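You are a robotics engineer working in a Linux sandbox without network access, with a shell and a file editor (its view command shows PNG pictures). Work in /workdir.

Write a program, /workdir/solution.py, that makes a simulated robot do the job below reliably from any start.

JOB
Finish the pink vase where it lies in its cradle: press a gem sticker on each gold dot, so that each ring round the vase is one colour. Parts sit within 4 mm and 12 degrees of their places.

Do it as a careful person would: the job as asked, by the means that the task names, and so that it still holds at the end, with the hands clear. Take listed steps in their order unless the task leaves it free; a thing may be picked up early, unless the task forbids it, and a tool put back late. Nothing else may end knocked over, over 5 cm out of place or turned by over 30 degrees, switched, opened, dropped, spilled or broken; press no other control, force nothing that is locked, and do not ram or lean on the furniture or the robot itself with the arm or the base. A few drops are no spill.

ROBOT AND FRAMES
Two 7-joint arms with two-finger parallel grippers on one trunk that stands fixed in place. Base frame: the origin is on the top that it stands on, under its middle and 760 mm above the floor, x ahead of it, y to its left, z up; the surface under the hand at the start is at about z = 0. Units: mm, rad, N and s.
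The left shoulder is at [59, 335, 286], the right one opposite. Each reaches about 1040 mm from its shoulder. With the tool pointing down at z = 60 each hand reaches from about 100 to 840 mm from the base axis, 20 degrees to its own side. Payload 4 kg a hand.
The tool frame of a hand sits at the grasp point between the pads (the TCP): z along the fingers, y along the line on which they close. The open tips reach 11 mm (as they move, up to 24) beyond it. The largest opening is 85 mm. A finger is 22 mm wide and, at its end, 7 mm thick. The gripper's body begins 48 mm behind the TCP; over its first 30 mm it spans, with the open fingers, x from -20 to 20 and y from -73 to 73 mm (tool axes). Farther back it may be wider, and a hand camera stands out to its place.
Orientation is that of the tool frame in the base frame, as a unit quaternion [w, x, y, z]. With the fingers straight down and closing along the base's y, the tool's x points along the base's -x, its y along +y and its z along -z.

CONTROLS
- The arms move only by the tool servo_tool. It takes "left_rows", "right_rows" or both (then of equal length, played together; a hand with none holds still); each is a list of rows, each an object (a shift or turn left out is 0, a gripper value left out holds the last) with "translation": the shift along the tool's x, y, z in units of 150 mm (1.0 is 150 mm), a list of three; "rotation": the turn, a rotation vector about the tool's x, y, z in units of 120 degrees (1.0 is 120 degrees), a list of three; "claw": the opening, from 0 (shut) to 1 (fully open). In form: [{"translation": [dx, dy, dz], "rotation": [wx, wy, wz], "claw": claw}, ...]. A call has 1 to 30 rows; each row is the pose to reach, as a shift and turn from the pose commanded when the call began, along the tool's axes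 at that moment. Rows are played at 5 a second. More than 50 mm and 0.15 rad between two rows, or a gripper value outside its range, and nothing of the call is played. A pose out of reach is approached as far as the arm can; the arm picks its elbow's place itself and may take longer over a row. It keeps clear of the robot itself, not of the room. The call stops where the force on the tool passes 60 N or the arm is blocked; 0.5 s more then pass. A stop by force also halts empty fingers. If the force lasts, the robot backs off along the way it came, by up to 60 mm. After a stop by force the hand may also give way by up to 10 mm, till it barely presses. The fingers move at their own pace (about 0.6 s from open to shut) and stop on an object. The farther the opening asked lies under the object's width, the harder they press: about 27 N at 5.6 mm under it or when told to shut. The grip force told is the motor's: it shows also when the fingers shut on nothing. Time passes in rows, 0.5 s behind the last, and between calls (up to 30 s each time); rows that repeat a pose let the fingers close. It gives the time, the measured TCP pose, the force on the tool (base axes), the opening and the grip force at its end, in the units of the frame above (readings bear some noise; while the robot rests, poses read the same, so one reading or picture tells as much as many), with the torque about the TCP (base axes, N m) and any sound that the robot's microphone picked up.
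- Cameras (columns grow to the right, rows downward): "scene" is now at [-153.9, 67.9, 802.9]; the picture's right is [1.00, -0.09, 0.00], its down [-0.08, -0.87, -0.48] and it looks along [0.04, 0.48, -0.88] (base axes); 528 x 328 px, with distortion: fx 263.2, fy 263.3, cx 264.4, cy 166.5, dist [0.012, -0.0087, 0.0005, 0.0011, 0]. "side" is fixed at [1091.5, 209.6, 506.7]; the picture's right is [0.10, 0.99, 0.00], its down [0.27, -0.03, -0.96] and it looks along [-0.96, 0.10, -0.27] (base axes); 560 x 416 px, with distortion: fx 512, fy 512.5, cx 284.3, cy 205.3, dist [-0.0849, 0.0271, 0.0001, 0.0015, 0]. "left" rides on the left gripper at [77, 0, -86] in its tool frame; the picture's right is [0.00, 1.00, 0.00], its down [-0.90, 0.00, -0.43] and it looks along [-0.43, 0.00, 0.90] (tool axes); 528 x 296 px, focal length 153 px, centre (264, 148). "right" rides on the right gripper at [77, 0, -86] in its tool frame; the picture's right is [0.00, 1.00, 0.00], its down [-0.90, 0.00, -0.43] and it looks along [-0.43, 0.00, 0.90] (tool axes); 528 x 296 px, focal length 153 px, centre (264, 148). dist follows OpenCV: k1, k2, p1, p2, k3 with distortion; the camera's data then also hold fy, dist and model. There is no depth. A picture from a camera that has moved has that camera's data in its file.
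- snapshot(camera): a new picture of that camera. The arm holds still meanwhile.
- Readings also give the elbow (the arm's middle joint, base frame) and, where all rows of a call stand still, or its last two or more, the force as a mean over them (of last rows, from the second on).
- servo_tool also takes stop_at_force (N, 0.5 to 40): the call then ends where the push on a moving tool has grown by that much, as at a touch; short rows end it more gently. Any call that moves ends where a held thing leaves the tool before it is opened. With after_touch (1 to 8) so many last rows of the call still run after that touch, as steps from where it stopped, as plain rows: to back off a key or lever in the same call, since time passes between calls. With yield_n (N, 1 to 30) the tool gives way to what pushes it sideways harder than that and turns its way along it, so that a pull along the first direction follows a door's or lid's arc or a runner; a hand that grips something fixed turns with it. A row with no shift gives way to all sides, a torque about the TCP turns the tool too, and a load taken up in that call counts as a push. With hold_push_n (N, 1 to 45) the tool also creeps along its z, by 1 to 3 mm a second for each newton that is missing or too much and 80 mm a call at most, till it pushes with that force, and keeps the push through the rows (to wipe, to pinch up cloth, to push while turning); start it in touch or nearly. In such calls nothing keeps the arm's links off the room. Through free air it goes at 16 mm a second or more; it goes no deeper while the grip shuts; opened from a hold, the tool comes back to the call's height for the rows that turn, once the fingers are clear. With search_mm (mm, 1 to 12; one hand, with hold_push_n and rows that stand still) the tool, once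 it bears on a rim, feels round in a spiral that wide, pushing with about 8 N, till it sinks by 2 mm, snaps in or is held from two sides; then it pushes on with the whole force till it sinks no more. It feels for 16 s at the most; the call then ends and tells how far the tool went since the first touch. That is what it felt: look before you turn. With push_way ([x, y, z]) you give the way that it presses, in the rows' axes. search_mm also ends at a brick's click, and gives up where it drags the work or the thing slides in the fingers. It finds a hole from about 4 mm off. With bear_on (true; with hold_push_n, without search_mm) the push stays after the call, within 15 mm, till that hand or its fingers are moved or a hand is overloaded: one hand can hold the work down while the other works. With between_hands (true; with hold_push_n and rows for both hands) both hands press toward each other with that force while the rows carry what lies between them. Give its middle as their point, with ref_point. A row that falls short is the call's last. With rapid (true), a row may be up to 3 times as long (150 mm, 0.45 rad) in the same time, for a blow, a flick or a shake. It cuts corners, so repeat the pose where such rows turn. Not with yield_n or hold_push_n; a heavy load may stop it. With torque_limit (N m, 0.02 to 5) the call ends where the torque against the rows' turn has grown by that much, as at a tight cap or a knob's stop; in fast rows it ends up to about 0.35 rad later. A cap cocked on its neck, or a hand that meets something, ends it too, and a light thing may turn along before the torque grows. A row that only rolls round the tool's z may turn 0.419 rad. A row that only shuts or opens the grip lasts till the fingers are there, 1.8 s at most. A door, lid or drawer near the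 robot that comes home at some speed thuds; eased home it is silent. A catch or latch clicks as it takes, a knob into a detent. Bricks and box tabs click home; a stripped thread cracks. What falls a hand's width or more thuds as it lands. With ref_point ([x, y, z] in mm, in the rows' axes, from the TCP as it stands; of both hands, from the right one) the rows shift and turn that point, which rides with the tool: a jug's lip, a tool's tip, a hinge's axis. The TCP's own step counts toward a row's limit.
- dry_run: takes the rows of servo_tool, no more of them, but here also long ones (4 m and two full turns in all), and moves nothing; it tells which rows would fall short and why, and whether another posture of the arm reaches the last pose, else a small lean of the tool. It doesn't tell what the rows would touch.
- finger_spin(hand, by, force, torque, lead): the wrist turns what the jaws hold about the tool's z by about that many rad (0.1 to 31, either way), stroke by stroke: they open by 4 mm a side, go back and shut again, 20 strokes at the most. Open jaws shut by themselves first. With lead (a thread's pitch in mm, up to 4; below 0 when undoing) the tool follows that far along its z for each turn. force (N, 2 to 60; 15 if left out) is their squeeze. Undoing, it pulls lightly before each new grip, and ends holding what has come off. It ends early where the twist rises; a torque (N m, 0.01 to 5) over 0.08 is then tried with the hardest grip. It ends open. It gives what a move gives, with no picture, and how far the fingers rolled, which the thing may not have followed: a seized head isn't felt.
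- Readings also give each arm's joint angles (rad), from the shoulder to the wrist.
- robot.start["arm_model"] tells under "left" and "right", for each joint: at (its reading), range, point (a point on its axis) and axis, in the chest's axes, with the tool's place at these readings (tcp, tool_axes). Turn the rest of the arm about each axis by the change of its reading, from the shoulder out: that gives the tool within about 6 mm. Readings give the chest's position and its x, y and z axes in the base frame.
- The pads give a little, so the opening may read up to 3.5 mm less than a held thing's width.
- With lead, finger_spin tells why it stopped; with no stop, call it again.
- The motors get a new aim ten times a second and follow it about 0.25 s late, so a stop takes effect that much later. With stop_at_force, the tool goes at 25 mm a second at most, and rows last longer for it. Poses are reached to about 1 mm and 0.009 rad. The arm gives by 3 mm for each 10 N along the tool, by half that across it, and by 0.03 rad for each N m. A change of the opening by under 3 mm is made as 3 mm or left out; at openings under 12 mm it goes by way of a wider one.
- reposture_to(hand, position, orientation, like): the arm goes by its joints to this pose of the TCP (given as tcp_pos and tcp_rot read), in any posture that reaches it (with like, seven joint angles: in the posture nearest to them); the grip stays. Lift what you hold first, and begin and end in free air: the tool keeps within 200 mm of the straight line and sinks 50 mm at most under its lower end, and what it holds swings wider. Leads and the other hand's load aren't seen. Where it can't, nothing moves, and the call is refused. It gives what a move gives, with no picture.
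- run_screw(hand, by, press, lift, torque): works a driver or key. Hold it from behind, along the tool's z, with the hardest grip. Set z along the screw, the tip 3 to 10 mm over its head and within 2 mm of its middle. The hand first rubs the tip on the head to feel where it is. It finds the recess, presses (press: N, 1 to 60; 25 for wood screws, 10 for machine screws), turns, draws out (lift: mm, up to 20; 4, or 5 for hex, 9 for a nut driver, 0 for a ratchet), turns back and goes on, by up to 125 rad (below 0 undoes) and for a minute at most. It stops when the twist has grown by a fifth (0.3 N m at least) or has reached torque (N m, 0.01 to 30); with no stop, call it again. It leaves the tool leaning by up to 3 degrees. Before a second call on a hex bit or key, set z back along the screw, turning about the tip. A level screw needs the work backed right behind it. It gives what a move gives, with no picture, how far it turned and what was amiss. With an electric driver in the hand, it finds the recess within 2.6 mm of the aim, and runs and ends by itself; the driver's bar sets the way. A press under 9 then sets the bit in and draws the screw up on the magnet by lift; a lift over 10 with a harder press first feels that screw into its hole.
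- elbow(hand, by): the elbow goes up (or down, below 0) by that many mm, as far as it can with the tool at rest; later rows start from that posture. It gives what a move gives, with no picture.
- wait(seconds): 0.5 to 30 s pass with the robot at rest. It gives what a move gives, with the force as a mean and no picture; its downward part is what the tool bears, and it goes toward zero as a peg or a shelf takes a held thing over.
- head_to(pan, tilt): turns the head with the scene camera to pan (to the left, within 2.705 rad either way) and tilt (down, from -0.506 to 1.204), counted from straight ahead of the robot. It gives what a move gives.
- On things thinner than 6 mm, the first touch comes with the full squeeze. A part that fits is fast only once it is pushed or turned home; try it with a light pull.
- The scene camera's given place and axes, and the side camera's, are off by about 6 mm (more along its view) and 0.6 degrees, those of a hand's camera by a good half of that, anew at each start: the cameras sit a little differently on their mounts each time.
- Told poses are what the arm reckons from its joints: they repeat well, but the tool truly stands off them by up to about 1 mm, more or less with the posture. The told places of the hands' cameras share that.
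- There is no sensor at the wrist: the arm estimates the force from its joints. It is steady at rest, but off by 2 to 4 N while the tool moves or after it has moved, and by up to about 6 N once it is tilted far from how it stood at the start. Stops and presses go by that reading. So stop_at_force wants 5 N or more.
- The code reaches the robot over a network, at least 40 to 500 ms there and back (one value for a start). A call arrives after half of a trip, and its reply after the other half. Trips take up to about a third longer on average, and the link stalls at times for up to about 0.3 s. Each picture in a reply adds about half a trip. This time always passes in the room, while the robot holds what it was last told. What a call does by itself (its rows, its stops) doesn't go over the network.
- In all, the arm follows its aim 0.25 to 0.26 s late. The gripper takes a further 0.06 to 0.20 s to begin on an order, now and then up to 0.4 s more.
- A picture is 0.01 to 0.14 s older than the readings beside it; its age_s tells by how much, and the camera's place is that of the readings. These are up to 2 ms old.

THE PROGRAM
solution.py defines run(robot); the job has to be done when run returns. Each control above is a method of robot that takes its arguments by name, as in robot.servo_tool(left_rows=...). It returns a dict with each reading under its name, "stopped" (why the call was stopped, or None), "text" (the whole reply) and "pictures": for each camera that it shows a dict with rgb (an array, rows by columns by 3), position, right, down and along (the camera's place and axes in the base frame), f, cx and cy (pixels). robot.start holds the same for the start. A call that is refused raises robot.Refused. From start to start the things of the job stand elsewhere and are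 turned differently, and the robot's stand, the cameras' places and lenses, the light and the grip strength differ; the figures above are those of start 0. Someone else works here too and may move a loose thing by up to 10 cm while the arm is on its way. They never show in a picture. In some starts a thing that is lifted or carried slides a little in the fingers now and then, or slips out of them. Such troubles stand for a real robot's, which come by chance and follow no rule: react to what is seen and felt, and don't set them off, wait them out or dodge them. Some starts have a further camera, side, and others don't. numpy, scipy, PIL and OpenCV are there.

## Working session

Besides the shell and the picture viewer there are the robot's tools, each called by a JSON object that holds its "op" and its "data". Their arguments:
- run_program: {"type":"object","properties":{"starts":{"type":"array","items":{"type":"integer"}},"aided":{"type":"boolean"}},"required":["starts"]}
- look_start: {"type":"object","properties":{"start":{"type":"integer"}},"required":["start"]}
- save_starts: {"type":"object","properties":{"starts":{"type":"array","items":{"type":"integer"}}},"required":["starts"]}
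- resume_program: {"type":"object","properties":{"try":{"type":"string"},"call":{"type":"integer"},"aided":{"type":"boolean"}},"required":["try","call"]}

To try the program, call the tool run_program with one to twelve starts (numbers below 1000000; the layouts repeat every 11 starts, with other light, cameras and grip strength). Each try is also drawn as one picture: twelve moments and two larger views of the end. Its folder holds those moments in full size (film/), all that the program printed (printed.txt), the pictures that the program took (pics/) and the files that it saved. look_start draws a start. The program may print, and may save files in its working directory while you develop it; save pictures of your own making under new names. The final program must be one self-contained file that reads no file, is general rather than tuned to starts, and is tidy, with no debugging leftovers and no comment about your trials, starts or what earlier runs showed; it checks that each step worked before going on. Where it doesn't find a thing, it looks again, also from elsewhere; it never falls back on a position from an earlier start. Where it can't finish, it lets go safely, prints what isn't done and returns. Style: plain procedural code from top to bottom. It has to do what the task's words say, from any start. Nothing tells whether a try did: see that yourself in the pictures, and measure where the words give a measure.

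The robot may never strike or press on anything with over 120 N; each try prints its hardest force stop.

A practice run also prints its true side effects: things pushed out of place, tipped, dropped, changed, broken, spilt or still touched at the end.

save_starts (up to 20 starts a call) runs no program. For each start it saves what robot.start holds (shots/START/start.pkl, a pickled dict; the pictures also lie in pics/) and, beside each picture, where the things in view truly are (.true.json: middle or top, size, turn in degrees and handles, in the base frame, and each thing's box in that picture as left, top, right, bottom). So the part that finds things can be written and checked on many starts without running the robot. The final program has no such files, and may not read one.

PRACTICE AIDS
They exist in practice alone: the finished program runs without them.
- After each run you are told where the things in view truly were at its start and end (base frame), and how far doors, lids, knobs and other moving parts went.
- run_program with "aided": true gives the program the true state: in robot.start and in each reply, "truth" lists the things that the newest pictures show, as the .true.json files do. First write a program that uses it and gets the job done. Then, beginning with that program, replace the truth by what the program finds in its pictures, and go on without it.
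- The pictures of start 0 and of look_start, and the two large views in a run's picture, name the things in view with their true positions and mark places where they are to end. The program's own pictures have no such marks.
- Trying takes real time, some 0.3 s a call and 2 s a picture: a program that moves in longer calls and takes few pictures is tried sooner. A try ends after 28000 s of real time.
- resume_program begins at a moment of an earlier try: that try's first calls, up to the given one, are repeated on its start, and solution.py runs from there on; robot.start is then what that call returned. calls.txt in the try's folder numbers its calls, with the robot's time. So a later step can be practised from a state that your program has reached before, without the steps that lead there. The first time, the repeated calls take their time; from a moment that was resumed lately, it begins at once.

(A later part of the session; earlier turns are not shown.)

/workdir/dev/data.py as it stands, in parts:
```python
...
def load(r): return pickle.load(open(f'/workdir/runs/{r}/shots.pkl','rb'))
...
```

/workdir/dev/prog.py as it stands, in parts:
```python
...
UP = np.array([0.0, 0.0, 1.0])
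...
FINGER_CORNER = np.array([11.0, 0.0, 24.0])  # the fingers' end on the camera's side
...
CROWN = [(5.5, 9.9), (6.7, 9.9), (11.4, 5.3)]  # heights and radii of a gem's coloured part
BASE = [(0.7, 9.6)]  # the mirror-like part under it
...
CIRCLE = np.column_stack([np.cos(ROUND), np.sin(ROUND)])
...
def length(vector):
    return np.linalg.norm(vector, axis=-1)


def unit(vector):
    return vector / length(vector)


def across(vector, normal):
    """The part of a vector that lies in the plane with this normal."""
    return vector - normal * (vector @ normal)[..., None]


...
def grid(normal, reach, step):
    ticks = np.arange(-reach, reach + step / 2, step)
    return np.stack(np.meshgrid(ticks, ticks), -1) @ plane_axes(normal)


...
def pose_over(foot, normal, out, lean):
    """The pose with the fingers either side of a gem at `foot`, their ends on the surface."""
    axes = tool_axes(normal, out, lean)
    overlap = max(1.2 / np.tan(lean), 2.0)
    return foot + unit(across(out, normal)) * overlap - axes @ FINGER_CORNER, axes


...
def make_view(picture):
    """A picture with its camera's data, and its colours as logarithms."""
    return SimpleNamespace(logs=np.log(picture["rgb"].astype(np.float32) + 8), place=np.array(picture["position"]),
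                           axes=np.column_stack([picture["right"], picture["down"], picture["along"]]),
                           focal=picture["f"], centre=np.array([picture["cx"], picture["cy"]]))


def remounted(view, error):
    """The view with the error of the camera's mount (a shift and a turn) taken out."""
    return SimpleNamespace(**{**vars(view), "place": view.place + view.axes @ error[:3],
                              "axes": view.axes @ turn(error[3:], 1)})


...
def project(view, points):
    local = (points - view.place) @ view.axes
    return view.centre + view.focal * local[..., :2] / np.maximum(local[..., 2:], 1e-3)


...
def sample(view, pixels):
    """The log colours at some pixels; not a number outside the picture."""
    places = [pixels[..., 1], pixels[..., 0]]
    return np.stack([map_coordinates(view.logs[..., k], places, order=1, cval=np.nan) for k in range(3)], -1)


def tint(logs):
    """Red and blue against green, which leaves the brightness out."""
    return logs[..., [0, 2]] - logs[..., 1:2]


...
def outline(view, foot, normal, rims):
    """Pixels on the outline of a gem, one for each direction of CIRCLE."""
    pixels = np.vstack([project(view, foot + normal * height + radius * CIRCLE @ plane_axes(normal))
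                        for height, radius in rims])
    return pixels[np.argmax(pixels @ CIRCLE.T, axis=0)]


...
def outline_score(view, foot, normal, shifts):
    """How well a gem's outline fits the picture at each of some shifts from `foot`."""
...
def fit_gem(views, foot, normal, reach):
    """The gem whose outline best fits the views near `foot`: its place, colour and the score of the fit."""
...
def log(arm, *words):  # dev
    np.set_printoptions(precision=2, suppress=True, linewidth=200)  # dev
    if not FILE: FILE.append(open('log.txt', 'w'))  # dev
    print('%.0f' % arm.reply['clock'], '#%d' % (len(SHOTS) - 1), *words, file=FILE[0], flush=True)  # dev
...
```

```bash
cd /workdir; grep -v -E "travel miss|settle|TEXT" runs/031_start123/log.txt | cut -c1-200 | head -150; ls runs/031_start123; cat dev/data.py; cat dev/sh.py
```

```text
8 #-1 POSTURE [ 0.36  0.11  0.76  1.54 -0.07  1.53 -2.74]
49 #7 POSTURE [-2.05 -0.38 -0.36  1.88 -0.13  1.62  1.08]
53 #7 rough [ 89.23 509.92 106.  ] [-0.01  1.    0.  ]
53 #7 fine [ 85.64 509.87  64.56] [0. 1. 0.] BA 11 [5, 4, 5, 6, 4, 5, 5, 5, 5, 6, 3] rms 0.04 [-2.22  3.8   2.17] [ 0.19 -0.02 -0.06] [267.75 162.6 ] sway 0.6
53 #7 site [101.65 434.7  103.43] [ 0.38 -0.    0.92] 42.1 [0.68 0.74]
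53 #7 site [101.75 458.35 103.28] [ 0.39 -0.    0.92] 42.0 [-0.8   0.61]
53 #7 site [101.78 482.11 103.24] [ 0.39 -0.    0.92] 41.9 [-0.77 -0.64]
53 #7 site [101.93 505.8  103.16] [ 0.39 -0.    0.92] 41.9 [0. 0.]
53 #7 site [ 69.5  505.92 103.36] [-0.38  0.    0.92] 42.0 [0. 0.]
53 #7 site [102.   529.5  103.28] [ 0.39 -0.    0.92] 42.0 [-0.77 -0.64]
53 #7 site [ 69.54 529.57 103.2 ] [-0.39  0.    0.92] 41.9 [-0.77 -0.64]
53 #7 site [102.16 553.22 103.15] [ 0.39 -0.    0.92] 42.0 [-0.81  0.59]
53 #7 site [ 69.7  553.34 103.42] [-0.38  0.    0.92] 42.0 [-0.81  0.59]
53 #7 site [ 69.75 577.1  103.56] [-0.38  0.    0.93] 42.1 [0.66 0.75]
53 #7 site [102.23 577.07 103.38] [ 0.39 -0.    0.92] 42.2 [0.66 0.75]
53 #7 spot [ 77.04 728.73  16.  ]
65 #10 gem [ 85.54 714.23   9.  ] [-0.8 -0.6] 2.87 2.73
65 #10 gem [ 36.04 762.73   9.  ] [-0.8 -0.6] 2.91 2.72
65 #10 gem [-11.46 761.23   9.  ] [-0.81 -0.59] 2.88 2.71
65 #10 gem [ 83.54 764.73   9.  ] [0.65 0.76] 2.88 2.70
65 #10 gem [ -9.96 710.73   9.  ] [0.64 0.77] 2.86 2.69
65 #10 gem [ 38.04 712.23   9.  ] [ 0.08 -0.17] 1.08 0.94
65 #10 spot [ 70.66 188.47  16.  ]
94 #13 gem [ 31.16 194.47   9.  ] [0.64 0.77] 2.90 2.69
94 #13 gem [125.66 201.97   9.  ] [-0.83  0.55] 2.75 2.59
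94 #13 gem [ 78.16 197.97   9.  ] [-0.83  0.56] 2.69 2.50
94 #13 gem [ 35.16 143.97   9.  ] [-0.85  0.53] 2.66 2.41
94 #13 gem [ 82.66 147.97   9.  ] [ 0.04 -0.15] 1.06 0.82
94 #13 GEM [ 83.54 764.73   9.  ] [101.65 434.7  103.43]
112 #14 hover [-0.5 -0.5  0. ] [0.64 0.77] 2.83 lean 20 true [-0.03 -1.23 -0.35]
122 #14 push 3.0:3.2 0.1 0.7 0.2 0.8 3.0 5.1 -3.0:-0.7
129 #14 grip 19.9
136 #15 dot [ 0.63  0.68 -0.26]
153 #15 push 7.0:6.7 0.3 0.4 -0.6 -1.1 -1.0 -0.8 -0.7 -1.1 -0.0 2.9 3.0 6.2 -2.6:-0.3
159 #16 released h -0.3 slide -1.5 true [-1.05 -1.37 -0.78]
163 #17 done -1.5 0.5 2.69 true [-1.05 -1.37 -0.78]
163 #17 GEM [125.66 201.97   9.  ] [101.75 458.35 103.28]
171 #18 hover [-1.5  1.   0. ] [-0.81  0.59] 2.50 lean 22 true [-0.15  2.14 -0.35]
181 #18 push 3.0:2.6 0.4 -0.9 -1.3 1.4 1.4 5.3 -3.0:-0.4
184 #18 grip 19.5
194 #19 dot [ 0.5   0.5  -0.21]
208 #19 push 7.0:6.8 0.9 1.0 -0.3 1.3 1.5 0.9 1.3 1.4 4.0 5.6 -1.0:0.3
214 #20 released h 0.3 slide -1.4 true [-0.1   1.15 -1.05]
217 #21 done -1.0 1.0 2.66 true [-0.1   1.15 -1.05]
217 #21 GEM [ 85.54 714.23   9.  ] [101.78 482.11 103.24]
222 #22 hover [0. 0. 0.] [-0.82 -0.57] 2.86 lean 20 true [ 0.46 -1.26 -0.35]
232 #22 push 3.0:3.1 0.3 0.0 0.9 1.7 3.7 6.2 -3.0:-0.7
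235 #22 grip 19.9
241 #23 dot [ 0.46 -0.05 -0.19]
257 #23 push 7.0:7.2 -1.6 -1.0 -0.9 -0.5 -1.8 -1.6 -1.2 -1.3 -1.6 1.1 5.1 -1.8:-0.2
263 #24 released h -0.2 slide -6.6 true [-5.09 -2.05 -0.02]
267 #25 grip 19.1
271 #26 dot [ 0.44  0.01 -0.18]
288 #26 push 7.0:6.8 0.8 0.8 1.1 1.1 1.1 0.1 -0.1 0.5 0.4 2.0 3.9 7.1 -2.6:-0.5
294 #27 released h -0.5 slide -1.1 true [-0.12 -2.13 -1.03]
297 #28 done -1.5 -2.5 2.84 true [-0.12 -2.13 -1.03]
309 #29 grip 19.1
312 #30 dot [ 0.2   0.08 -0.08]
328 #30 push 7.0:7.3 -0.0 -0.6 -0.7 0.1 -0.3 -0.3 -0.4 -0.9 1.9 2.0 5.2 -1.8:0.4
334 #31 released h 0.4 slide -1.4 true [-0.38 -2.19 -1.03]
338 #32 done -1.0 -3.0 2.84 true [-0.38 -2.19 -1.03]
345 #33 grip 19.1
349 #34 dot [ 0.09 -0.   -0.04]
365 #34 push 7.0:7.3 0.2 -0.1 -0.6 -0.4 0.5 0.6 0.7 -0.8 2.0 2.0 5.2 -1.8:0.5
370 #35 released h 0.5 slide -1.4 true [-0.5  -0.11 -1.03]
374 #36 done -1.0 -0.5 2.87 true [-0.5  -0.11 -1.03]
374 #36 GEM [ 38.04 712.23   9.  ] [101.93 505.8  103.16]
379 #37 hover [ 1.5 -1.   0. ] [ 0.2 -0.3] 1.09 lean 20 true [ 0.49  0.8  -0.35]
379 #37 TROUBLE a gem is not where it was seen
385 #37 POSTURE [-1.26  0.48  0.67  1.13 -0.2   1.96  0.25]
420 #45 POSTURE [-2.24 -0.42 -0.43  1.89 -0.17  1.64  1.2 ]
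424 #45 rough [ 86.72 504.99 106.56] [-0.02  1.    0.  ]
424 #45 fine [ 85.72 504.97  64.42] [0. 1. 0.] BA 9 [6, 6, 6, 6, 6, 6, 6, 6, 5] rms 0.06 [-0. -0.  0.] [ 0. -0. -0.] None sway 0.6
424 #45 site [101.6  458.45 103.27] [ 0.38 -0.    0.92] 42.1 [-0.82  0.57]
424 #45 site [ 69.34 505.98 103.04] [-0.39  0.    0.92] 42.0 [0. 0.]
424 #45 site [101.83 505.86 103.08] [ 0.38 -0.    0.92] 41.9 [0. 0.]
424 #45 site [ 69.38 529.69 102.99] [-0.39  0.    0.92] 41.9 [-0.77 -0.64]
424 #45 site [101.99 529.55 102.99] [ 0.39 -0.    0.92] 41.8 [-0.77 -0.64]
424 #45 site [ 69.55 553.49 103.12] [-0.39  0.    0.92] 42.0 [-0.81  0.59]
424 #45 site [102.07 553.36 103.23] [ 0.38 -0.    0.92] 42.0 [-0.81  0.59]
424 #45 site [ 69.65 577.26 103.18] [-0.39  0.    0.92] 42.1 [0.67 0.74]
424 #45 site [102.11 577.18 103.48] [ 0.38 -0.    0.92] 42.2 [0.67 0.75]
424 #45 spot [ 38.04 712.23   9.  ]
435 #48 gem [ -7.96 711.23   9.  ] [0.64 0.77] 2.89 2.72
435 #48 gem [ -9.96 761.23   9.  ] [-0.8 -0.6] 2.89 2.72
435 #48 gem [ 37.54 763.23   9.  ] [-0.79 -0.61] 2.86 2.68
435 #48 gem [ 40.04 713.23   9.  ] [ 0.12 -0.2 ] 1.00 0.84
435 #48 spot [ 47.37 186.39  16.  ]
465 #51 gem [ 30.87 194.39   9.  ] [0.65 0.76] 2.86 2.65
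465 #51 gem [ 77.87 197.89   9.  ] [-0.82  0.58] 2.65 2.47
465 #51 gem [ 34.87 143.89   9.  ] [-0.83  0.56] 2.66 2.46
465 #51 gem [ 81.87 147.89   9.  ] [ 0.11 -0.18] 1.07 0.88
465 #51 spot [165.46 698.8   16.  ]
496 #54 gem [ 36.46 762.8    9.  ] [-0.8 -0.6] 2.86 2.62
496 #54 spot [-23.15 715.08  16.  ]
514 #57 gem [ -7.65 710.58   9.  ] [0.64 0.77] 2.87 2.74
514 #57 gem [ -9.65 761.58   9.  ] [-0.78 -0.63] 2.87 2.68
514 #57 gem [ 38.35 762.58   9.  ] [-0.79 -0.61] 2.80 2.64
514 #57 gem [ 39.35 712.08   9.  ] [ 0.01 -0.09] 1.14 1.02
514 #57 GEM [ 77.87 197.89   9.  ] [101.6  458.45 103.27]
539 #58 hover [-0.5  0.   0. ] [-0.82  0.57] 2.47 lean 24 true [ 0.24  1.06 -0.35]
548 #58 push 3.0:2.8 -0.5 -1.3 0.2 2.7 3.8 7.3 -3.0:-0.6
552 #58 grip 19.5
562 #59 dot [ 0.44  0.17 -0.18]
577 #59 push 7.0:7.2 -0.1 -0.3 -0.2 -0.3 -0.6 -1.3 -0.1 -0.8 1.7 4.1 -1.0:0.3
582 #60 released h 0.3 slide -0.7 true [-0.32 -0.61 -0.99]
586 #61 done -1.5 -1.0 2.73 true [-0.32 -0.61 -0.99]
586 #61 GEM [ 81.87 147.89   9.  ] [ 69.34 505.98 103.04]
596 #62 hover [-1.5  0.   0. ] [ 0.27 -0.4 ] 1.07 lean 20 true [ 0.77  1.69 -0.35]
596 #62 TROUBLE a gem is not where it was seen
602 #62 POSTURE [ 0.48 -0.07 -0.7   1.73 -0.13  1.8  -0.25]
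638 #70 POSTURE [-2.24 -0.42 -0.43  1.89 -0.17  1.64  1.2 ]
643 #70 rough [ 87.59 504.86 106.42] [-0.02  1.    0.  ]
643 #70 fine [ 85.53 504.81  64.2 ] [0.01 1.   0.  ] BA 8 [6, 6, 6, 6, 6, 6, 6, 6] rms 0.07 [-0. -0.  0.] [ 0. -0. -0.] None sway 0.6
643 #70 site [ 69.24 505.91 102.86] [-0.39  0.    0.92] 42.0 [0. 0.]
643 #70 site [101.75 505.76 102.87] [ 0.39 -0.    0.92] 41.9 [0. 0.]
643 #70 site [101.98 529.44 102.74] [ 0.39 -0.    0.92] 41.8 [-0.77 -0.64]
643 #70 site [ 69.28 529.68 102.81] [-0.39  0.    0.92] 41.9 [-0.77 -0.64]
643 #70 site [ 69.43 553.49 102.88] [-0.39  0.    0.92] 42.0 [-0.83  0.56]
643 #70 site [102.01 553.34 103.01] [ 0.39 -0.    0.92] 42.1 [-0.83  0.56]
643 #70 site [ 69.56 577.29 102.99] [-0.39  0.    0.92] 42.1 [0.67 0.75]
643 #70 site [102.07 577.21 103.13] [ 0.38 -0.    0.92] 42.1 [0.66 0.76]
643 #70 spot [ 81.87 147.89   9.  ]
661 #73 gem [ 30.37 194.39   9.  ] [0.64 0.77] 2.92 2.71
661 #73 gem [ 34.37 144.39   9.  ] [-0.84  0.55] 2.69 2.47
661 #73 gem [ 81.87 148.39   9.  ] [ 0.15 -0.26] 0.91 0.64
661 #73 spot [ 38.04 712.23   9.  ]
685 #76 gem [ -8.46 711.23   9.  ] [0.64 0.77] 2.90 2.73
685 #76 gem [ -9.96 761.73   9.  ] [-0.81 -0.59] 2.90 2.73
685 #76 gem [ 37.54 762.73   9.  ] [-0.8 -0.6] 2.87 2.68
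685 #76 gem [ 39.04 712.73   9.  ] [ 0.13 -0.21] 1.03 0.89
685 #76 spot [ 19.87 183.05  16.  ]
711 #79 gem [ 30.37 194.05   9.  ] [0.65 0.76] 2.87 2.67
711 #79 gem [ 34.87 143.55   9.  ] [-0.84  0.54] 2.65 2.46
711 #79 gem [ 81.37 147.55   9.  ] [ 0.08 -0.17] 1.19 1.02
711 #79 spot [205.7  761.36  16.  ]
741 #82 spot [-23.7  714.91  16.  ]
761 #85 gem [ -7.7  710.91   9.  ] [0.64 0.77] 2.86 2.74
761 #85 gem [ 37.8  762.41   9.  ] [-0.8 -0.6] 2.84 2.68
761 #85 gem [ -9.7  761.41   9.  ] [-0.79 -0.62] 2.85 2.65
761 #85 gem [ 39.8  711.91   9.  ] [ 0.03 -0.1 ] 1.13 0.99
761 #85 GEM [ 39.04 712.73   9.  ] [ 69.24 505.91 102.86]
778 #86 hover [ 0.5 -1.5  0. ] [ 0.2 -0.3] 1.08 lean 20 true [ 0.5   0.8  -0.35]
778 #86 TROUBLE a gem is not where it was seen
784 #86 POSTURE [-1.39  0.45  0.42  1.13 -0.13  1.94  0.15]
818 #94 POSTURE [-2.17 -0.41 -0.4   1.89 -0.16  1.63  1.19]
823 #94 rough [ 88.42 506.19 106.2 ] [0. 1. 0.]
823 #94 fine [ 85.14 506.2   64.31] [0.01 1.   0.  ] BA 8 [6, 4, 6, 5, 6, 5, 6, 5] rms 0.06 [-0. -0.  0.] [ 0. -0. -0.] None sway 0.7
823 #94 site [ 69.23 505.9  103.17] [-0.38  0.    0.93] 42.0 [0. 0.]
823 #94 site [101.73 505.64 102.89] [ 0.4  -0.    0.92] 42.0 [0. 0.]
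calls.txt
film
film.png
log.txt
pics
printed.txt
shots.pkl
solution.py
import pickle,numpy as np,cv2,sys,glob
sys.path.insert(0,'/workdir/dev'); import cam
def load(r): return pickle.load(open(f'/workdir/runs/{r}/shots.pkl','rb'))
def nearest(s,P):
    T=[np.array(t['centre']) for t in s['truth'] if t['name']=='gem sticker']
    return min(T,key=lambda c:np.linalg.norm(c-P)) if T else None
def is_white(s):
    u=cam.proj(s['pic'],nearest(s,s['gem'])+[0,0,3])[0].astype(int); c=s['pic']['rgb'][u[1]-5:u[1]+6,u[0]-6:u[0]+7].reshape(-1,3)+4.
    return np.percentile(np.abs(np.log(c[:,[0,2]]/c[:,1:2])).max(1),70)<0.33
import pickle,sys,cv2,numpy as np
# usage: sh.py RUN ncols scale crop(x0,y0,x1,y1|-) idx...
S=pickle.load(open(sys.argv[1]+'/shots.pkl','rb')); nc=int(sys.argv[2]); sc=float(sys.argv[3])
cr=None if sys.argv[4]=='-' else [int(v) for v in sys.argv[4].split(',')]
sel=[]
for a in sys.argv[5:]:
    sel+= [int(a)%len(S)] if a.lstrip('-').isdigit() else [i for i,s in enumerate(S) if s['tag']==a]
ims=[]
for i in sel:
    im=np.ascontiguousarray(S[i]['pic']['rgb'][...,::-1])
    if cr: im=im[cr[1]:cr[3],cr[0]:cr[2]]
    im=cv2.resize(im,None,fx=sc,fy=sc,interpolation=cv2.INTER_CUBIC); cv2.putText(im,f"{i} {S[i]['tag']}",(3,14),0,.5,(0,255,255),1); ims.append(im)
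while len(ims)%nc: ims.append(ims[0]*0)
cv2.imwrite('/workdir/dev/z.png',np.vstack([np.hstack(ims[i:i+nc]) for i in range(0,len(ims),nc)]))
```

```bash
cd /workdir; grep -n -E "TEXT" runs/031_start123/log.txt | cut -c1-250 | head -20; cd dev; python sh.py ../runs/031_start123 4 2 164,60,364,220 21 23 24 25 26 27 28 29 30 31 32 33 34 35 36 37; python - <<'E'
import pickle,numpy as np
np.set_printoptions(precision=1,suppress=True)
S=pickle.load(open('/workdir/runs/031_start123/shots.pkl','rb'))
for i in range(19,46):
    T=[np.array(t['centre']) for t in S[i]['truth'] or [] if t['name']=='gem sticker']
    print(i,S[i]['tag'],[c for c in T if 400<c[1]<500 and c[0]>90])
E
```

```text
93:347 #33 TEXT ['heard: thud']
19 hover_over_dot [array([117., 460., 140.]), array([105., 434., 107.])]
20 stick [array([104., 460., 107.]), array([105., 434., 107.])]
21 stick [array([104., 460., 107.]), array([105., 434., 107.])]
22 hover_over_gem [array([104., 460., 107.]), array([105., 434., 107.])]
23 hover_over_dot [array([117., 481., 140.]), array([104., 460., 107.]), array([105., 434., 107.])]
24 stick [array([109., 480., 106.]), array([104., 460., 107.]), array([105., 434., 107.])]
25 take_again [array([109., 480., 106.]), array([104., 460., 107.]), array([105., 434., 107.])]
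26 hover_over_dot [array([117., 480., 140.]), array([104., 460., 107.]), array([105., 434., 107.])]
27 stick [array([104., 480., 107.]), array([104., 460., 107.]), array([105., 434., 107.])]
28 stick [array([104., 480., 107.]), array([104., 460., 107.]), array([105., 434., 107.])]
29 take_again [array([104., 480., 107.]), array([104., 460., 107.]), array([105., 434., 107.])]
30 hover_over_dot [array([117., 480., 140.]), array([104., 460., 108.]), array([104., 434., 107.])]
31 stick [array([104., 480., 107.]), array([104., 460., 107.]), array([104., 434., 107.])]
32 stick [array([104., 480., 107.]), array([104., 460., 107.]), array([104., 434., 107.])]
33 take_again [array([104., 480., 107.]), array([104., 460., 107.]), array([104., 434., 107.])]
34 hover_over_dot [array([117., 482., 140.]), array([220., 460.,   5.]), array([104., 434., 107.])]
35 stick [array([104., 482., 107.]), array([220., 460.,   5.]), array([104., 434., 107.])]
36 stick [array([104., 482., 107.]), array([220., 460.,   5.]), array([104., 434., 107.])]
37 hover_over_gem [array([104., 482., 107.]), array([220., 460.,   5.]), array([104., 434., 107.])]
38 look_at [array([104., 482., 107.]), array([220., 460.,   5.]), array([104., 434., 107.])]
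39 look_at [array([104., 482., 107.]), array([220., 460.,   5.]), array([104., 434., 107.])]
40 look_at [array([104., 482., 107.]), array([220., 460.,   5.]), array([104., 434., 107.])]
41 look_at [array([104., 482., 107.]), array([220., 460.,   5.]), array([104., 434., 107.])]
42 look_at [array([104., 482., 107.]), array([220., 460.,   5.]), array([104., 434., 107.])]
43 look_at [array([104., 482., 107.]), array([220., 460.,   5.]), array([104., 434., 107.])]
44 look_at [array([104., 482., 107.]), array([220., 460.,   5.]), array([104., 434., 107.])]
45 look_at [array([104., 482., 107.]), array([220., 460.,   5.]), array([104., 434., 107.])]
```

View /workdir/dev/z.png

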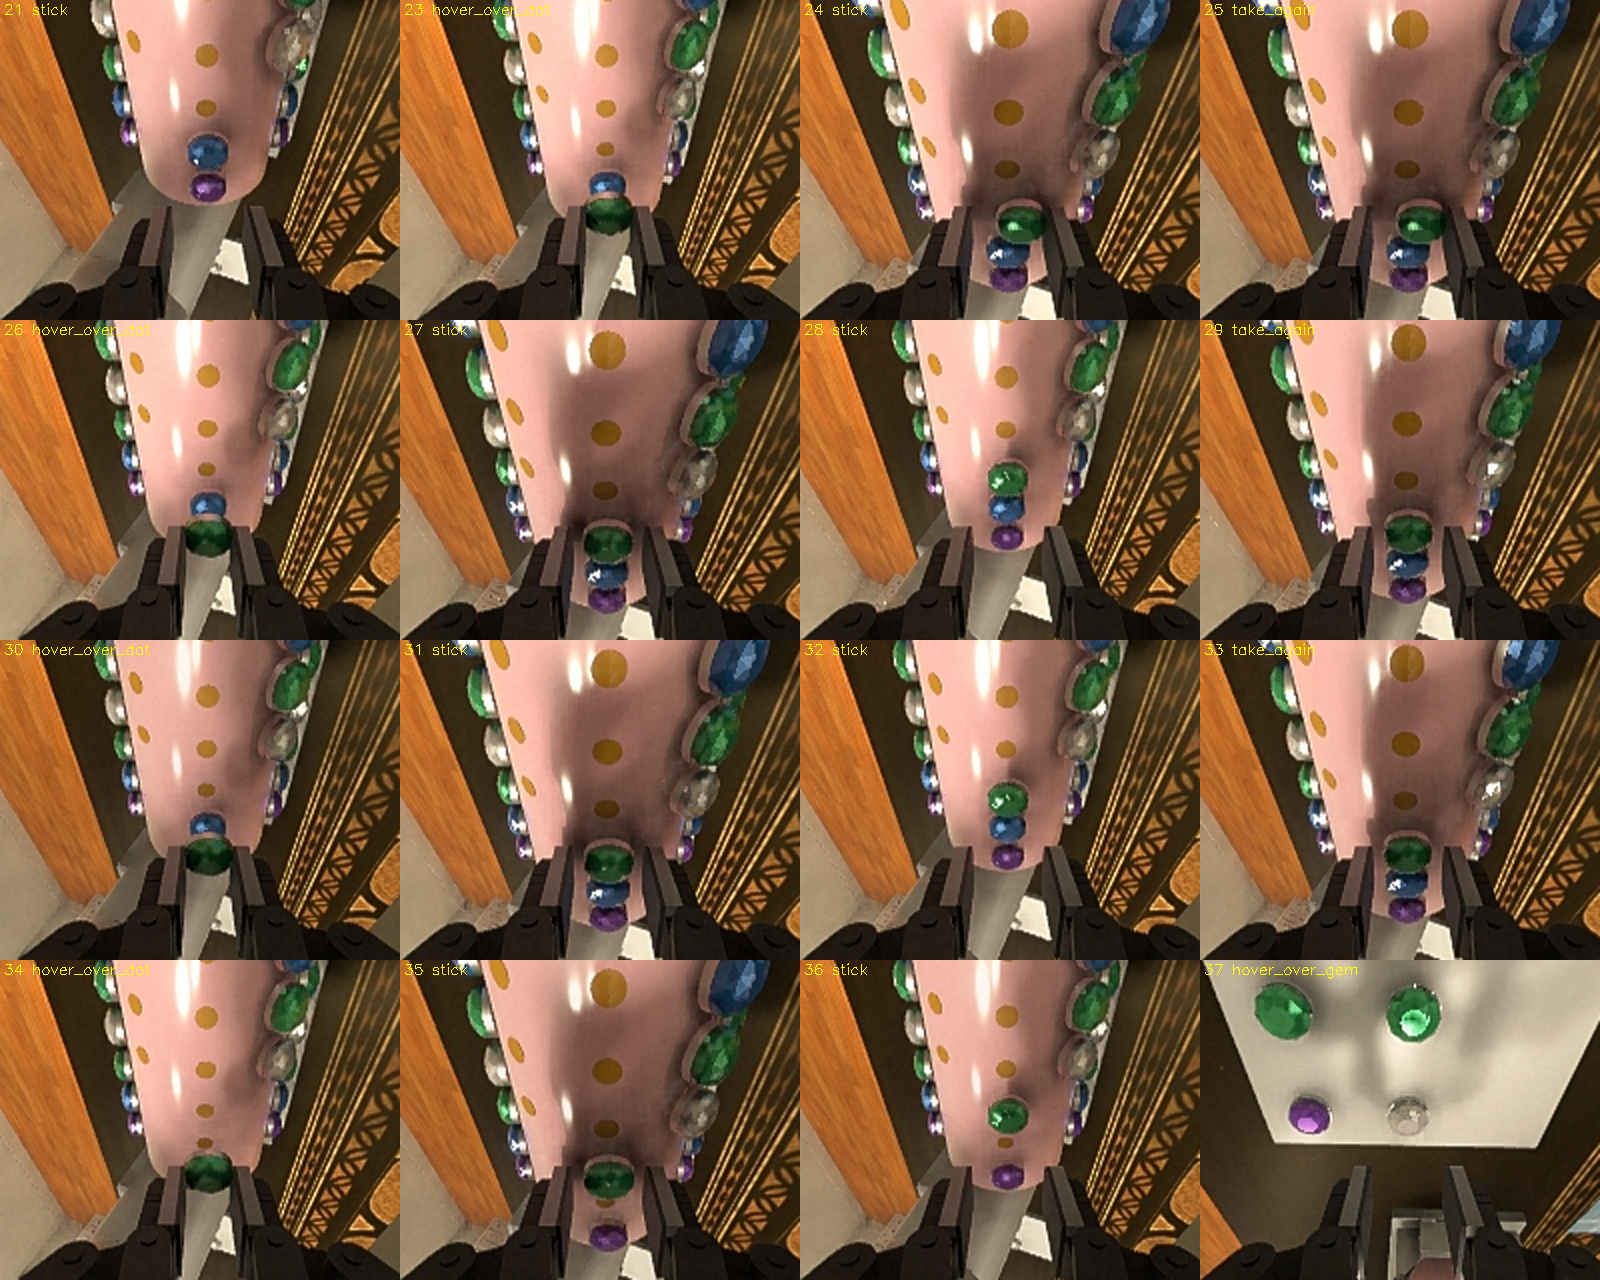

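```bash
cd /workdir; cat > dev/t17.py <<'E'
import re,sys,glob,numpy as np
np.set_printoptions(precision=2,suppress=True,linewidth=200)
def vec(s): return np.array([float(x) for x in re.findall(r'-?\d+\.?\d*',s)])
rows=[]
for f in sorted(glob.glob(f'runs/{sys.argv[1]}_*/log.txt')):
    hov=None;first=False;o=[]
    for l in open(f):
        w=l.split()
        if len(w)<3: continue
        if w[2]=='GEM': first=True; g=vec(l.split('GEM')[1]); inner=abs(g[1])<330
        if w[2]=='hover' and 'None' not in l: hov=vec(l.split('true')[1]); hs=float(l.split('lean')[0].split()[-1]); lean=float(l.split('lean')[1].split()[0])
        if w[2]=='done' and 'None' not in l:
            t=vec(l.split('true')[1]); m=[float(x) for x in w[3:6]]
            rows.append([int(f.split('start')[1][:3]),first,inner,hs<1.7,lean,hov[0],hov[1],t[0],t[1],m[0],m[1],m[2],np.sign(g[4])*np.sign(g[3]-(85 if g[4]>0 else 15))]); first=False
        if w[2]=='released' and abs(float(w[6]))>2.5: first=False
R=np.array(rows,float)
F=R[R[:,1]==1]
print(len(R),len(F))
print('true lat,ax mean',F[:,7:9].mean(0),'sd',F[:,7:9].std(0),'max',np.sort(np.hypot(F[:,7],F[:,8]))[-12:])
for nm,m in (('outer col',(F[:,2]==0)&(F[:,3]==0)),('outer white',(F[:,2]==0)&(F[:,3]==1)),('inner col',(F[:,2]==1)&(F[:,3]==0)),('inner white',(F[:,2]==1)&(F[:,3]==1))):
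    print(nm,m.sum(),'hover',F[m,5:7].mean(0),F[m,5:7].std(0),'true',F[m,7:9].mean(0),F[m,7:9].std(0),'meas-true',(F[m,9:11]-F[m,7:9]).mean(0),(F[m,9:11]-F[m,7:9]).std(0))
print('corr',np.corrcoef(F[:,6],F[:,8])[0,1])
for s in np.unique(R[:,0]):
    m=F[:,0]==s
    print(int(s),'hov',F[m,6].round(1),'\n    true',F[m,8].round(1),'\n    meas',F[m,10])
for sg in (-1,1):
    m=F[:,12]==sg; print(sg,'lat true',F[m,7].mean(),F[m,7].std(),'meas',F[m,9].mean(),F[m,9].std())
E
python dev/t17.py 031
```

```text
129 108
true lat,ax mean [0.05 0.62] sd [0.47 1.19] max [2.29 2.3  2.34 2.38 2.45 2.51 2.57 2.61 2.61 2.63 2.69 3.  ]
outer col 51 hover [0.38 0.66] [0.64 0.83] true [0.09 0.82] [0.55 0.92] meas-true [-0.3  -0.68] [0.68 0.99]
outer white 10 hover [0.37 1.1 ] [0.96 0.77] true [-0.08  1.54] [0.33 0.88] meas-true [-0.12 -0.99] [0.96 0.99]
inner col 39 hover [0.15 0.44] [0.59 1.  ] true [-0.01  0.12] [0.38 1.28] meas-true [-0.35 -0.65] [0.66 0.98]
inner white 8 hover [-0.    0.79] [0.55 1.56] true [0.27 0.61] [0.33 1.55] meas-true [-0.58 -0.73] [0.49 1.22]
corr 0.7693848902196593
115 hov [0.7 0.8 1.7 2.7 0.5 1.  1.5 1.4 0.3 2. ] 
    true [ 1.8  1.7  2.3  1.9  1.4  0.6  1.   1.2 -1.3  1.9] 
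    meas [ 2.5  2.5  2.   1.   0.5 -0.5  0.   0.  -0.5  2. ]
116 hov [ 0.  -1.   0.6  0.1 -1.2  0.2  0.2 -1.7 -0.  -0.7  0.6] 
    true [ 1.6 -1.2  1.6 -0.2 -0.1  1.   1.1 -2.5  0.5 -2.6  0.9] 
    meas [ 1.5 -4.  -0.5 -0.  -4.  -1.  -0.5 -4.5 -1.5 -3.  -0. ]
117 hov [ 0.5  0.7 -0.5  0.7  2.1  0.7  0.4  1.   1.6  1.4  0.6] 
    true [ 0.5  1.4 -1.2  1.4  1.1 -0.5  2.2  1.   0.3  0.6  1.4] 
    meas [ 1.   2.  -1.   1.5  1.  -1.   1.5  0.5  0.   1.5  2.5]
118 hov [-0.3 -0.6  1.6  1.6 -1.5  0.1  1.1 -1.3 -0.2 -1.3  1.6] 
    true [-0.2 -2.2  2.1  3.  -2.4  0.5  2.2 -1.3  0.4 -1.1  1. ] 
    meas [-0.5 -3.   0.   1.  -3.  -1.   0.5 -3.  -1.5 -2.  -0.5]
119 hov [-0.2 -0.1 -0.2 -0.   1.   0.   0.3 -0.2  0.1] 
    true [-0.1  0.3 -0.3  0.6  2.5 -0.4 -0.7 -0.   0.3] 
    meas [-0.5 -0.5 -2.5  1.   0.5 -1.5 -1.   0.5  1. ]
120 hov [-0.7  1.2 -0.3  1.2  1.5  0.2  0.4 -0.1  0.6 -0.3  0.3] 
    true [-0.8  2.1  0.2  1.   2.   1.4  0.8 -0.1  1.7 -0.8 -1.3] 
    meas [ 0.   2.5 -1.5  0.5  2.   0.5  0.  -1.5  0.5  0.   0. ]
121 hov [0.7 1.  0.6 1.7 3.4 0.6 0.6 1.2 0.6 1.6 0.6] 
    true [0.7 0.7 1.4 2.4 2.6 1.3 0.7 0.6 0.4 0.6 0.7] 
    meas [ 1.5  0.5  0.5  0.   2.5  0.5  0.   0.5 -0.5  1.   2. ]
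122 hov [ 1.8  1.9  1.8  1.3 -0.   2.3  1.3  1.7  1.3  2.7  2.7] 
    true [ 1.7  1.1  1.7  1.4 -1.   2.3  1.1  2.5  0.9  2.3  1.6] 
    meas [ 1.5  0.   0.5  0.5 -1.   1.   0.   1.  -1.   1.5  1. ]
123 hov [-1.2  2.1  1.1] 
    true [-1.4  1.2 -0.6] 
    meas [ 0.5  1.  -1. ]
124 hov [ 0.5 -0.1 -0.   0.5  1.7  0.  -0.  -0.8  0.4 -1.1 -0. ] 
    true [ 0.3 -1.1  1.   1.5  1.4 -0.1  0.1 -0.8  0.2 -1.1 -0.4] 
    meas [ 1.  -1.5 -1.   0.   1.  -2.  -1.5 -2.   0.5 -2.5 -1. ]
125 hov [1.9 0.3 1.2 1.2 0.7 0.8 0.6 1.5 0.7] 
    true [1.8 0.6 2.3 1.  0.8 0.1 0.4 0.5 1. ] 
    meas [ 1.5 -1.5  0.  -0.5 -0.5 -1.  -1.5  0.5  1. ]
-1 lat true 0.17486486486486486 0.40246954977395744 meas -0.25675675675675674 0.5016408430613672
1 lat true -0.013661971830985917 0.48864641854481583 meas -0.2746478873239437 0.5020292090315948
```

```bash
cd /workdir/dev; cat > t18.py <<'E'
import pickle,glob,sys,numpy as np
import prog as P
from prog import *
np.set_printoptions(precision=2,suppress=True,linewidth=200)
# collect hover shots and done shots with truth
D=[]
for f in sorted(glob.glob('../runs/031_*/shots.pkl')):
    S=pickle.load(open(f,'rb')); st=int(f.split('start')[1][:3])
    for i,s in enumerate(S):
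        if s['tag'] not in('hover_over_gem','stick','hover_over_dot','take_again'): continue
        T=[t for t in s['truth'] if t['name']=='gem sticker']
        place,axes=s['pose']
        tip=place+axes@FINGER_CORNER
        if s['tag']=='hover_over_gem': tip=tip-UP*35
        D.append(dict(st=st,i=i,tag=s['tag'],pic=s['pic'],mount=s['mount'],pose=s['pose'],T=T,prev=S[i-1]['tag']))
pickle.dump(D,open('close.pkl','wb')); print(len(D)); print(D[0]['T'][0]); print(D[0]['pic'].keys())
E
python t18.py
```

```text
539
{'name': 'gem sticker', 'centre': [147.0, -719.0, 14.0], 'size': [20.0, 20.0, 11.0], 'yaw': 90.0, 'tilt': 0, 'foot_top_z': [9.0, 20.0]}
dict_keys(['position', 'right', 'down', 'along', 'f', 'cx', 'cy', 'age_s', 'rgb'])
```

```bash
cd /workdir/dev; cat > t19.py <<'E'
import pickle,sys,numpy as np
import prog as P
from prog import *
np.set_printoptions(precision=2,suppress=True,linewidth=200)
D=pickle.load(open('close.pkl','rb'))
H=[]
for d in D:
    if d['tag']!='hover_over_gem': continue
    place,axes=d['pose']; tip=place+axes@FINGER_CORNER-UP*35
    C=np.array([t['centre'] for t in d['T']]); c=C[np.argmin(length(C-tip))]
    d['foot']=np.array([c[0],c[1],9.]); d['out']=unit(across(axes[:,0],UP)); d['view']=remounted(make_view(d['pic']),d['mount'])
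    H.append(d)
def evaluate(name,fit):
    R=[]
    for d in H:
        f,sc=fit(d['view'],d['foot'],UP); e=f-d['foot']
        R.append([d['st'],abs(d['foot'][1])<330,d['white'],e@np.cross(UP,d['out']),e@d['out']])
    R=np.array(R); o=[]
    res=R[:,3:].copy()
    for s in np.unique(R[:,0]):
        for k in (0,1):
            m=(R[:,0]==s)&(R[:,1]==k); c=m&(R[:,2]==0)
            if c.any(): res[m]-=R[c,3:].mean(0)
    w=R[:,2]==1
    print('%-22s col mean'%name,R[~w,3:].mean(0),'sd',R[~w,3:].std(0),'within',res[~w].std(0),'| white mean',res[w].mean(0),'sd',res[w].std(0),'max',abs(res[w]).max(0))
    return R
for d in H: d['white']=fit_gem([d['view']],d['foot'],UP,3).score<1.7
def base(view,foot,normal):
    g=fit_gem([view],foot,normal,4); return g.foot,g.score
def soft(T):
    def f(view,foot,normal):
        sh=grid(normal,4,0.5).reshape(-1,3); s=outline_score(view,foot,normal,sh); w=np.exp((s-s.max())/(T*s.max())); return foot+w@sh/w.sum(),s.max()
    return f
def general(cs,ls,gap1,gap2,wl=1,rim2=CROWN+BASE,crown=CROWN,T=0.02,wc=2):
    def f(view,foot,normal):
        sh=grid(normal,4,0.5).reshape(-1,3)
        middle=foot+normal*6; moved=(project(view,middle+sh)-project(view,middle))[:,None]; st=[]
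        for rims,gap in ((crown,gap1),(rim2,gap2)):
            edge=outline(view,foot,normal,rims)+moved; st.append(sample(view,edge-CIRCLE*gap)-sample(view,edge+CIRCLE*gap))
        s=np.nan_to_num(wc*np.tanh(length(tint(st[0]))/cs)+wl*np.tanh(abs(st[1].mean(-1))/ls)).mean(1)
        w=np.exp((s-s.max())/(T*s.max())); return foot+w@sh/w.sum(),s.max()
    return f
if __name__=='__main__':
    evaluate('base',base)
    for T in (0.02,0.05): evaluate('soft%g'%T,soft(T))
    for cs,ls,g1,g2 in ((0.35,0.12,0.7,0.6),(1,0.12,1.2,0.9),(1,0.4,1.2,0.9),(2,1,1.2,0.9),(2,1,0.7,0.6),(1,0.4,0.7,0.6)):
        evaluate(str((cs,ls,g1,g2)),general(cs,ls,g1,g2))
E
python t19.py
```

```text
base                   col mean [-0.29 -0.5 ] sd [0.66 0.9 ] within [0.35 0.45] | white mean [-0.07 -0.59] sd [1.25 1.09] max [4.67 2.3 ]
soft0.02               col mean [-0.27 -0.49] sd [0.62 0.84] within [0.31 0.34] | white mean [ 0.  -0.5] sd [0.84 0.93] max [2.78 2.4 ]
soft0.05               col mean [-0.27 -0.5 ] sd [0.62 0.82] within [0.3  0.33] | white mean [-0.   -0.32] sd [0.56 0.74] max [1.3  1.69]
(0.35, 0.12, 0.7, 0.6) col mean [-0.27 -0.35] sd [0.6  0.85] within [0.3  0.33] | white mean [ 0.   -0.64] sd [0.95 0.88] max [3.49 2.1 ]
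(1, 0.12, 1.2, 0.9)    col mean [-0.25 -0.43] sd [0.61 0.85] within [0.33 0.37] | white mean [-0.   -0.62] sd [0.92 0.98] max [3.29 2.45]
(1, 0.4, 1.2, 0.9)     col mean [-0.28 -0.44] sd [0.61 0.86] within [0.3  0.33] | white mean [-0.09 -0.82] sd [0.53 1.33] max [1.85 6.52]
(2, 1, 1.2, 0.9)       col mean [-0.27 -0.44] sd [0.61 0.89] within [0.3  0.35] | white mean [-0.1  -0.85] sd [0.53 1.34] max [1.62 6.68]
(2, 1, 0.7, 0.6)       col mean [-0.27 -0.38] sd [0.61 0.91] within [0.3  0.37] | white mean [-0.16 -0.86] sd [0.78 1.35] max [3.36 6.71]
(1, 0.4, 0.7, 0.6)     col mean [-0.28 -0.36] sd [0.6  0.87] within [0.3  0.33] | white mean [-0.13 -0.86] sd [0.77 1.33] max [3.44 6.67]
```

```bash
cd /workdir/dev; cat > t20.py <<'E'
import re,sys,glob,pickle,numpy as np
from prog import *
np.set_printoptions(precision=2,suppress=True,linewidth=200)
def vec(s): return np.array([float(x) for x in re.findall(r'-?\d+\.?\d*',s)])
def soft(view,foot,normal,T=0.05,reach=6):
    sh=grid(normal,reach,0.5).reshape(-1,3); s=outline_score(view,foot,normal,sh); w=np.exp((s-s.max())/(T*s.max())); return foot+w@sh/w.sum(),s.max()
rows=[]
for f in sorted(glob.glob(f'../runs/{sys.argv[1]}_*/log.txt')):
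    S=pickle.load(open(f.replace('log.txt','shots.pkl'),'rb')); first=False; sites=[]; G={}
    V=lambda i: remounted(make_view(S[i]['pic']),S[i]['mount'])
    for l in open(f):
        w=l.split()
        if len(w)<3: continue
        n=int(w[1][1:]) if w[1][0]=='#' else None
        if w[2]=='fine': axis=vec(l.split('fine')[1])[3:6]
        if w[2]=='site': v=vec(l.split('site')[1]); sites.append((v[:3],unit(v[3:6])))
        if w[2]=='GEM':
            first=True; g=vec(l.split('GEM')[1]); G=dict(st=int(f.split('start')[1][:3]),gem=g[:3],dot0=g[3:],push=[],axis=unit(axis))
            G['normal']=min(sites[::-1],key=lambda s:length(s[0]-g[3:]))[1]
        if w[2]=='hover': G['gem']=G['gem']+vec(l.split('hover')[1])[:3]; G['hov']=n; G['lean']=float(l.split('lean')[1].split()[0]); G['hovtrue']=vec(l.split('true')[1])
        if w[2]=='push': G['push'].append(float(w[-1].split(':')[1]))
        if w[2]=='dot' and len(w)>3: G['dot']=G['dot0']+vec(l.split('dot')[1])[:3]; G['carry']=n
        if w[2]=='released':
            G['rel']=n
            if abs(float(w[6]))>2.5: first=False
        if w[2]=='done' and first:
            first=False; G['true']=vec(l.split('true')[1]); G['done']=n
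            for k in ('hov','carry','rel','done'): G[k]=dict(view=V(G[k]),pose=S[G[k]]['pose'],truth=[t['centre'] for t in S[G[k]]['truth'] if t['name']=='gem sticker'])
            G['hovfit']=soft(G['hov']['view'],G['gem'],UP); G['relfit']=soft(G['rel']['view'],G['dot'],G['normal']); G['donefit']=soft(G['done']['view'],G['dot'],G['normal'])
            rows.append(G)
pickle.dump(rows,open('first.pkl','wb')); print(len(rows))
E
python t20.py 031; cat > t21.py <<'E'
import pickle,numpy as np
from prog import *
np.set_printoptions(precision=2,suppress=True,linewidth=200)
G=pickle.load(open('first.pkl','rb'))
def reg(name,y,*cols):
    A=np.column_stack([np.ones(len(y))]+list(cols)); c=np.linalg.lstsq(A,y,rcond=None)[0]; print('%-40s'%name,c,'sd %.2f -> %.2f'%(y.std(),(y-A@c).std()))
a=lambda f: np.array([f(g) for g in G])
y=a(lambda g:g['true'][1]); hp=a(lambda g:g['push'][0]); hs=a(lambda g:g['push'][-1]); tn=a(lambda g:g['true'][2])
out=lambda g: unit(across(g['hov']['pose'][1][:,0],UP))
ds=a(lambda g:(g['hovfit'][0]-g['gem'])@out(g)); lean=a(lambda g:g['lean'])-20
rel=a(lambda g:(g['relfit'][0]-g['dot'])@g['axis']); don=a(lambda g:(g['donefit'][0]-g['dot'])@g['axis'])
ph=a(lambda g:(g['hov']['pose'][0]-pose_over(g['gem'],UP,out(g),np.radians(g['lean']))[0])@out(g))
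pr=a(lambda g:(g['rel']['pose'][0]-pose_over(g['dot'],g['normal'],g['axis'],np.radians(g['lean']))[0])@g['axis'])
print('hp',hp.mean(),hp.std(),'hs',hs.mean(),hs.std(),'pr',pr.mean(),pr.std(),'tn',tn.mean(),tn.std())
reg('true~hp',y,hp); reg('true~hs',y,hs); reg('true~soft',y,ds); reg('true~pr',y,pr); reg('true~hp,hs,soft,pr,lean',y,hp,hs,ds,pr,lean)
reg('true~rel',y,rel); reg('true~done',y,don); reg('true~rel,hs',y,rel,hs); reg('true~done,hs',y,don,hs); reg('true~done,hs,tn',y,don,hs,tn); reg('done~rel',don,rel)
reg('done~hp,hs,soft,pr,lean',don,hp,hs,ds,pr,lean);reg('rel~hp,hs,soft,pr,lean',rel,hp,hs,ds,pr,lean)
for s in sorted({g['st'] for g in G}):
    m=a(lambda g:g['st'])==s; print(s,'hp',hp[m],'\n    hs',hs[m],'\n    tr',y[m],'\n    dn',don[m],'\n    rl',rel[m])
E
python t21.py
```

```text
108Traceback (most recent call last):
  File "/workdir/dev/t21.py", line 13, in <module>
    pr=a(lambda g:(g['rel']['pose'][0]-pose_over(g['dot'],g['normal'],g['axis'],np.radians(g['lean']))[0])@g['axis'])
  File "/workdir/dev/t21.py", line 7, in <lambda>
    a=lambda f: np.array([f(g) for g in G])
                          ~^^^
  File "/workdir/dev/t21.py", line 13, in <lambda>
    pr=a(lambda g:(g['rel']['pose'][0]-pose_over(g['dot'],g['normal'],g['axis'],np.radians(g['lean']))[0])@g['axis'])
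                   ~~~~~~~~^^^^^^^^
TypeError: 'int' object is not subscriptable
```

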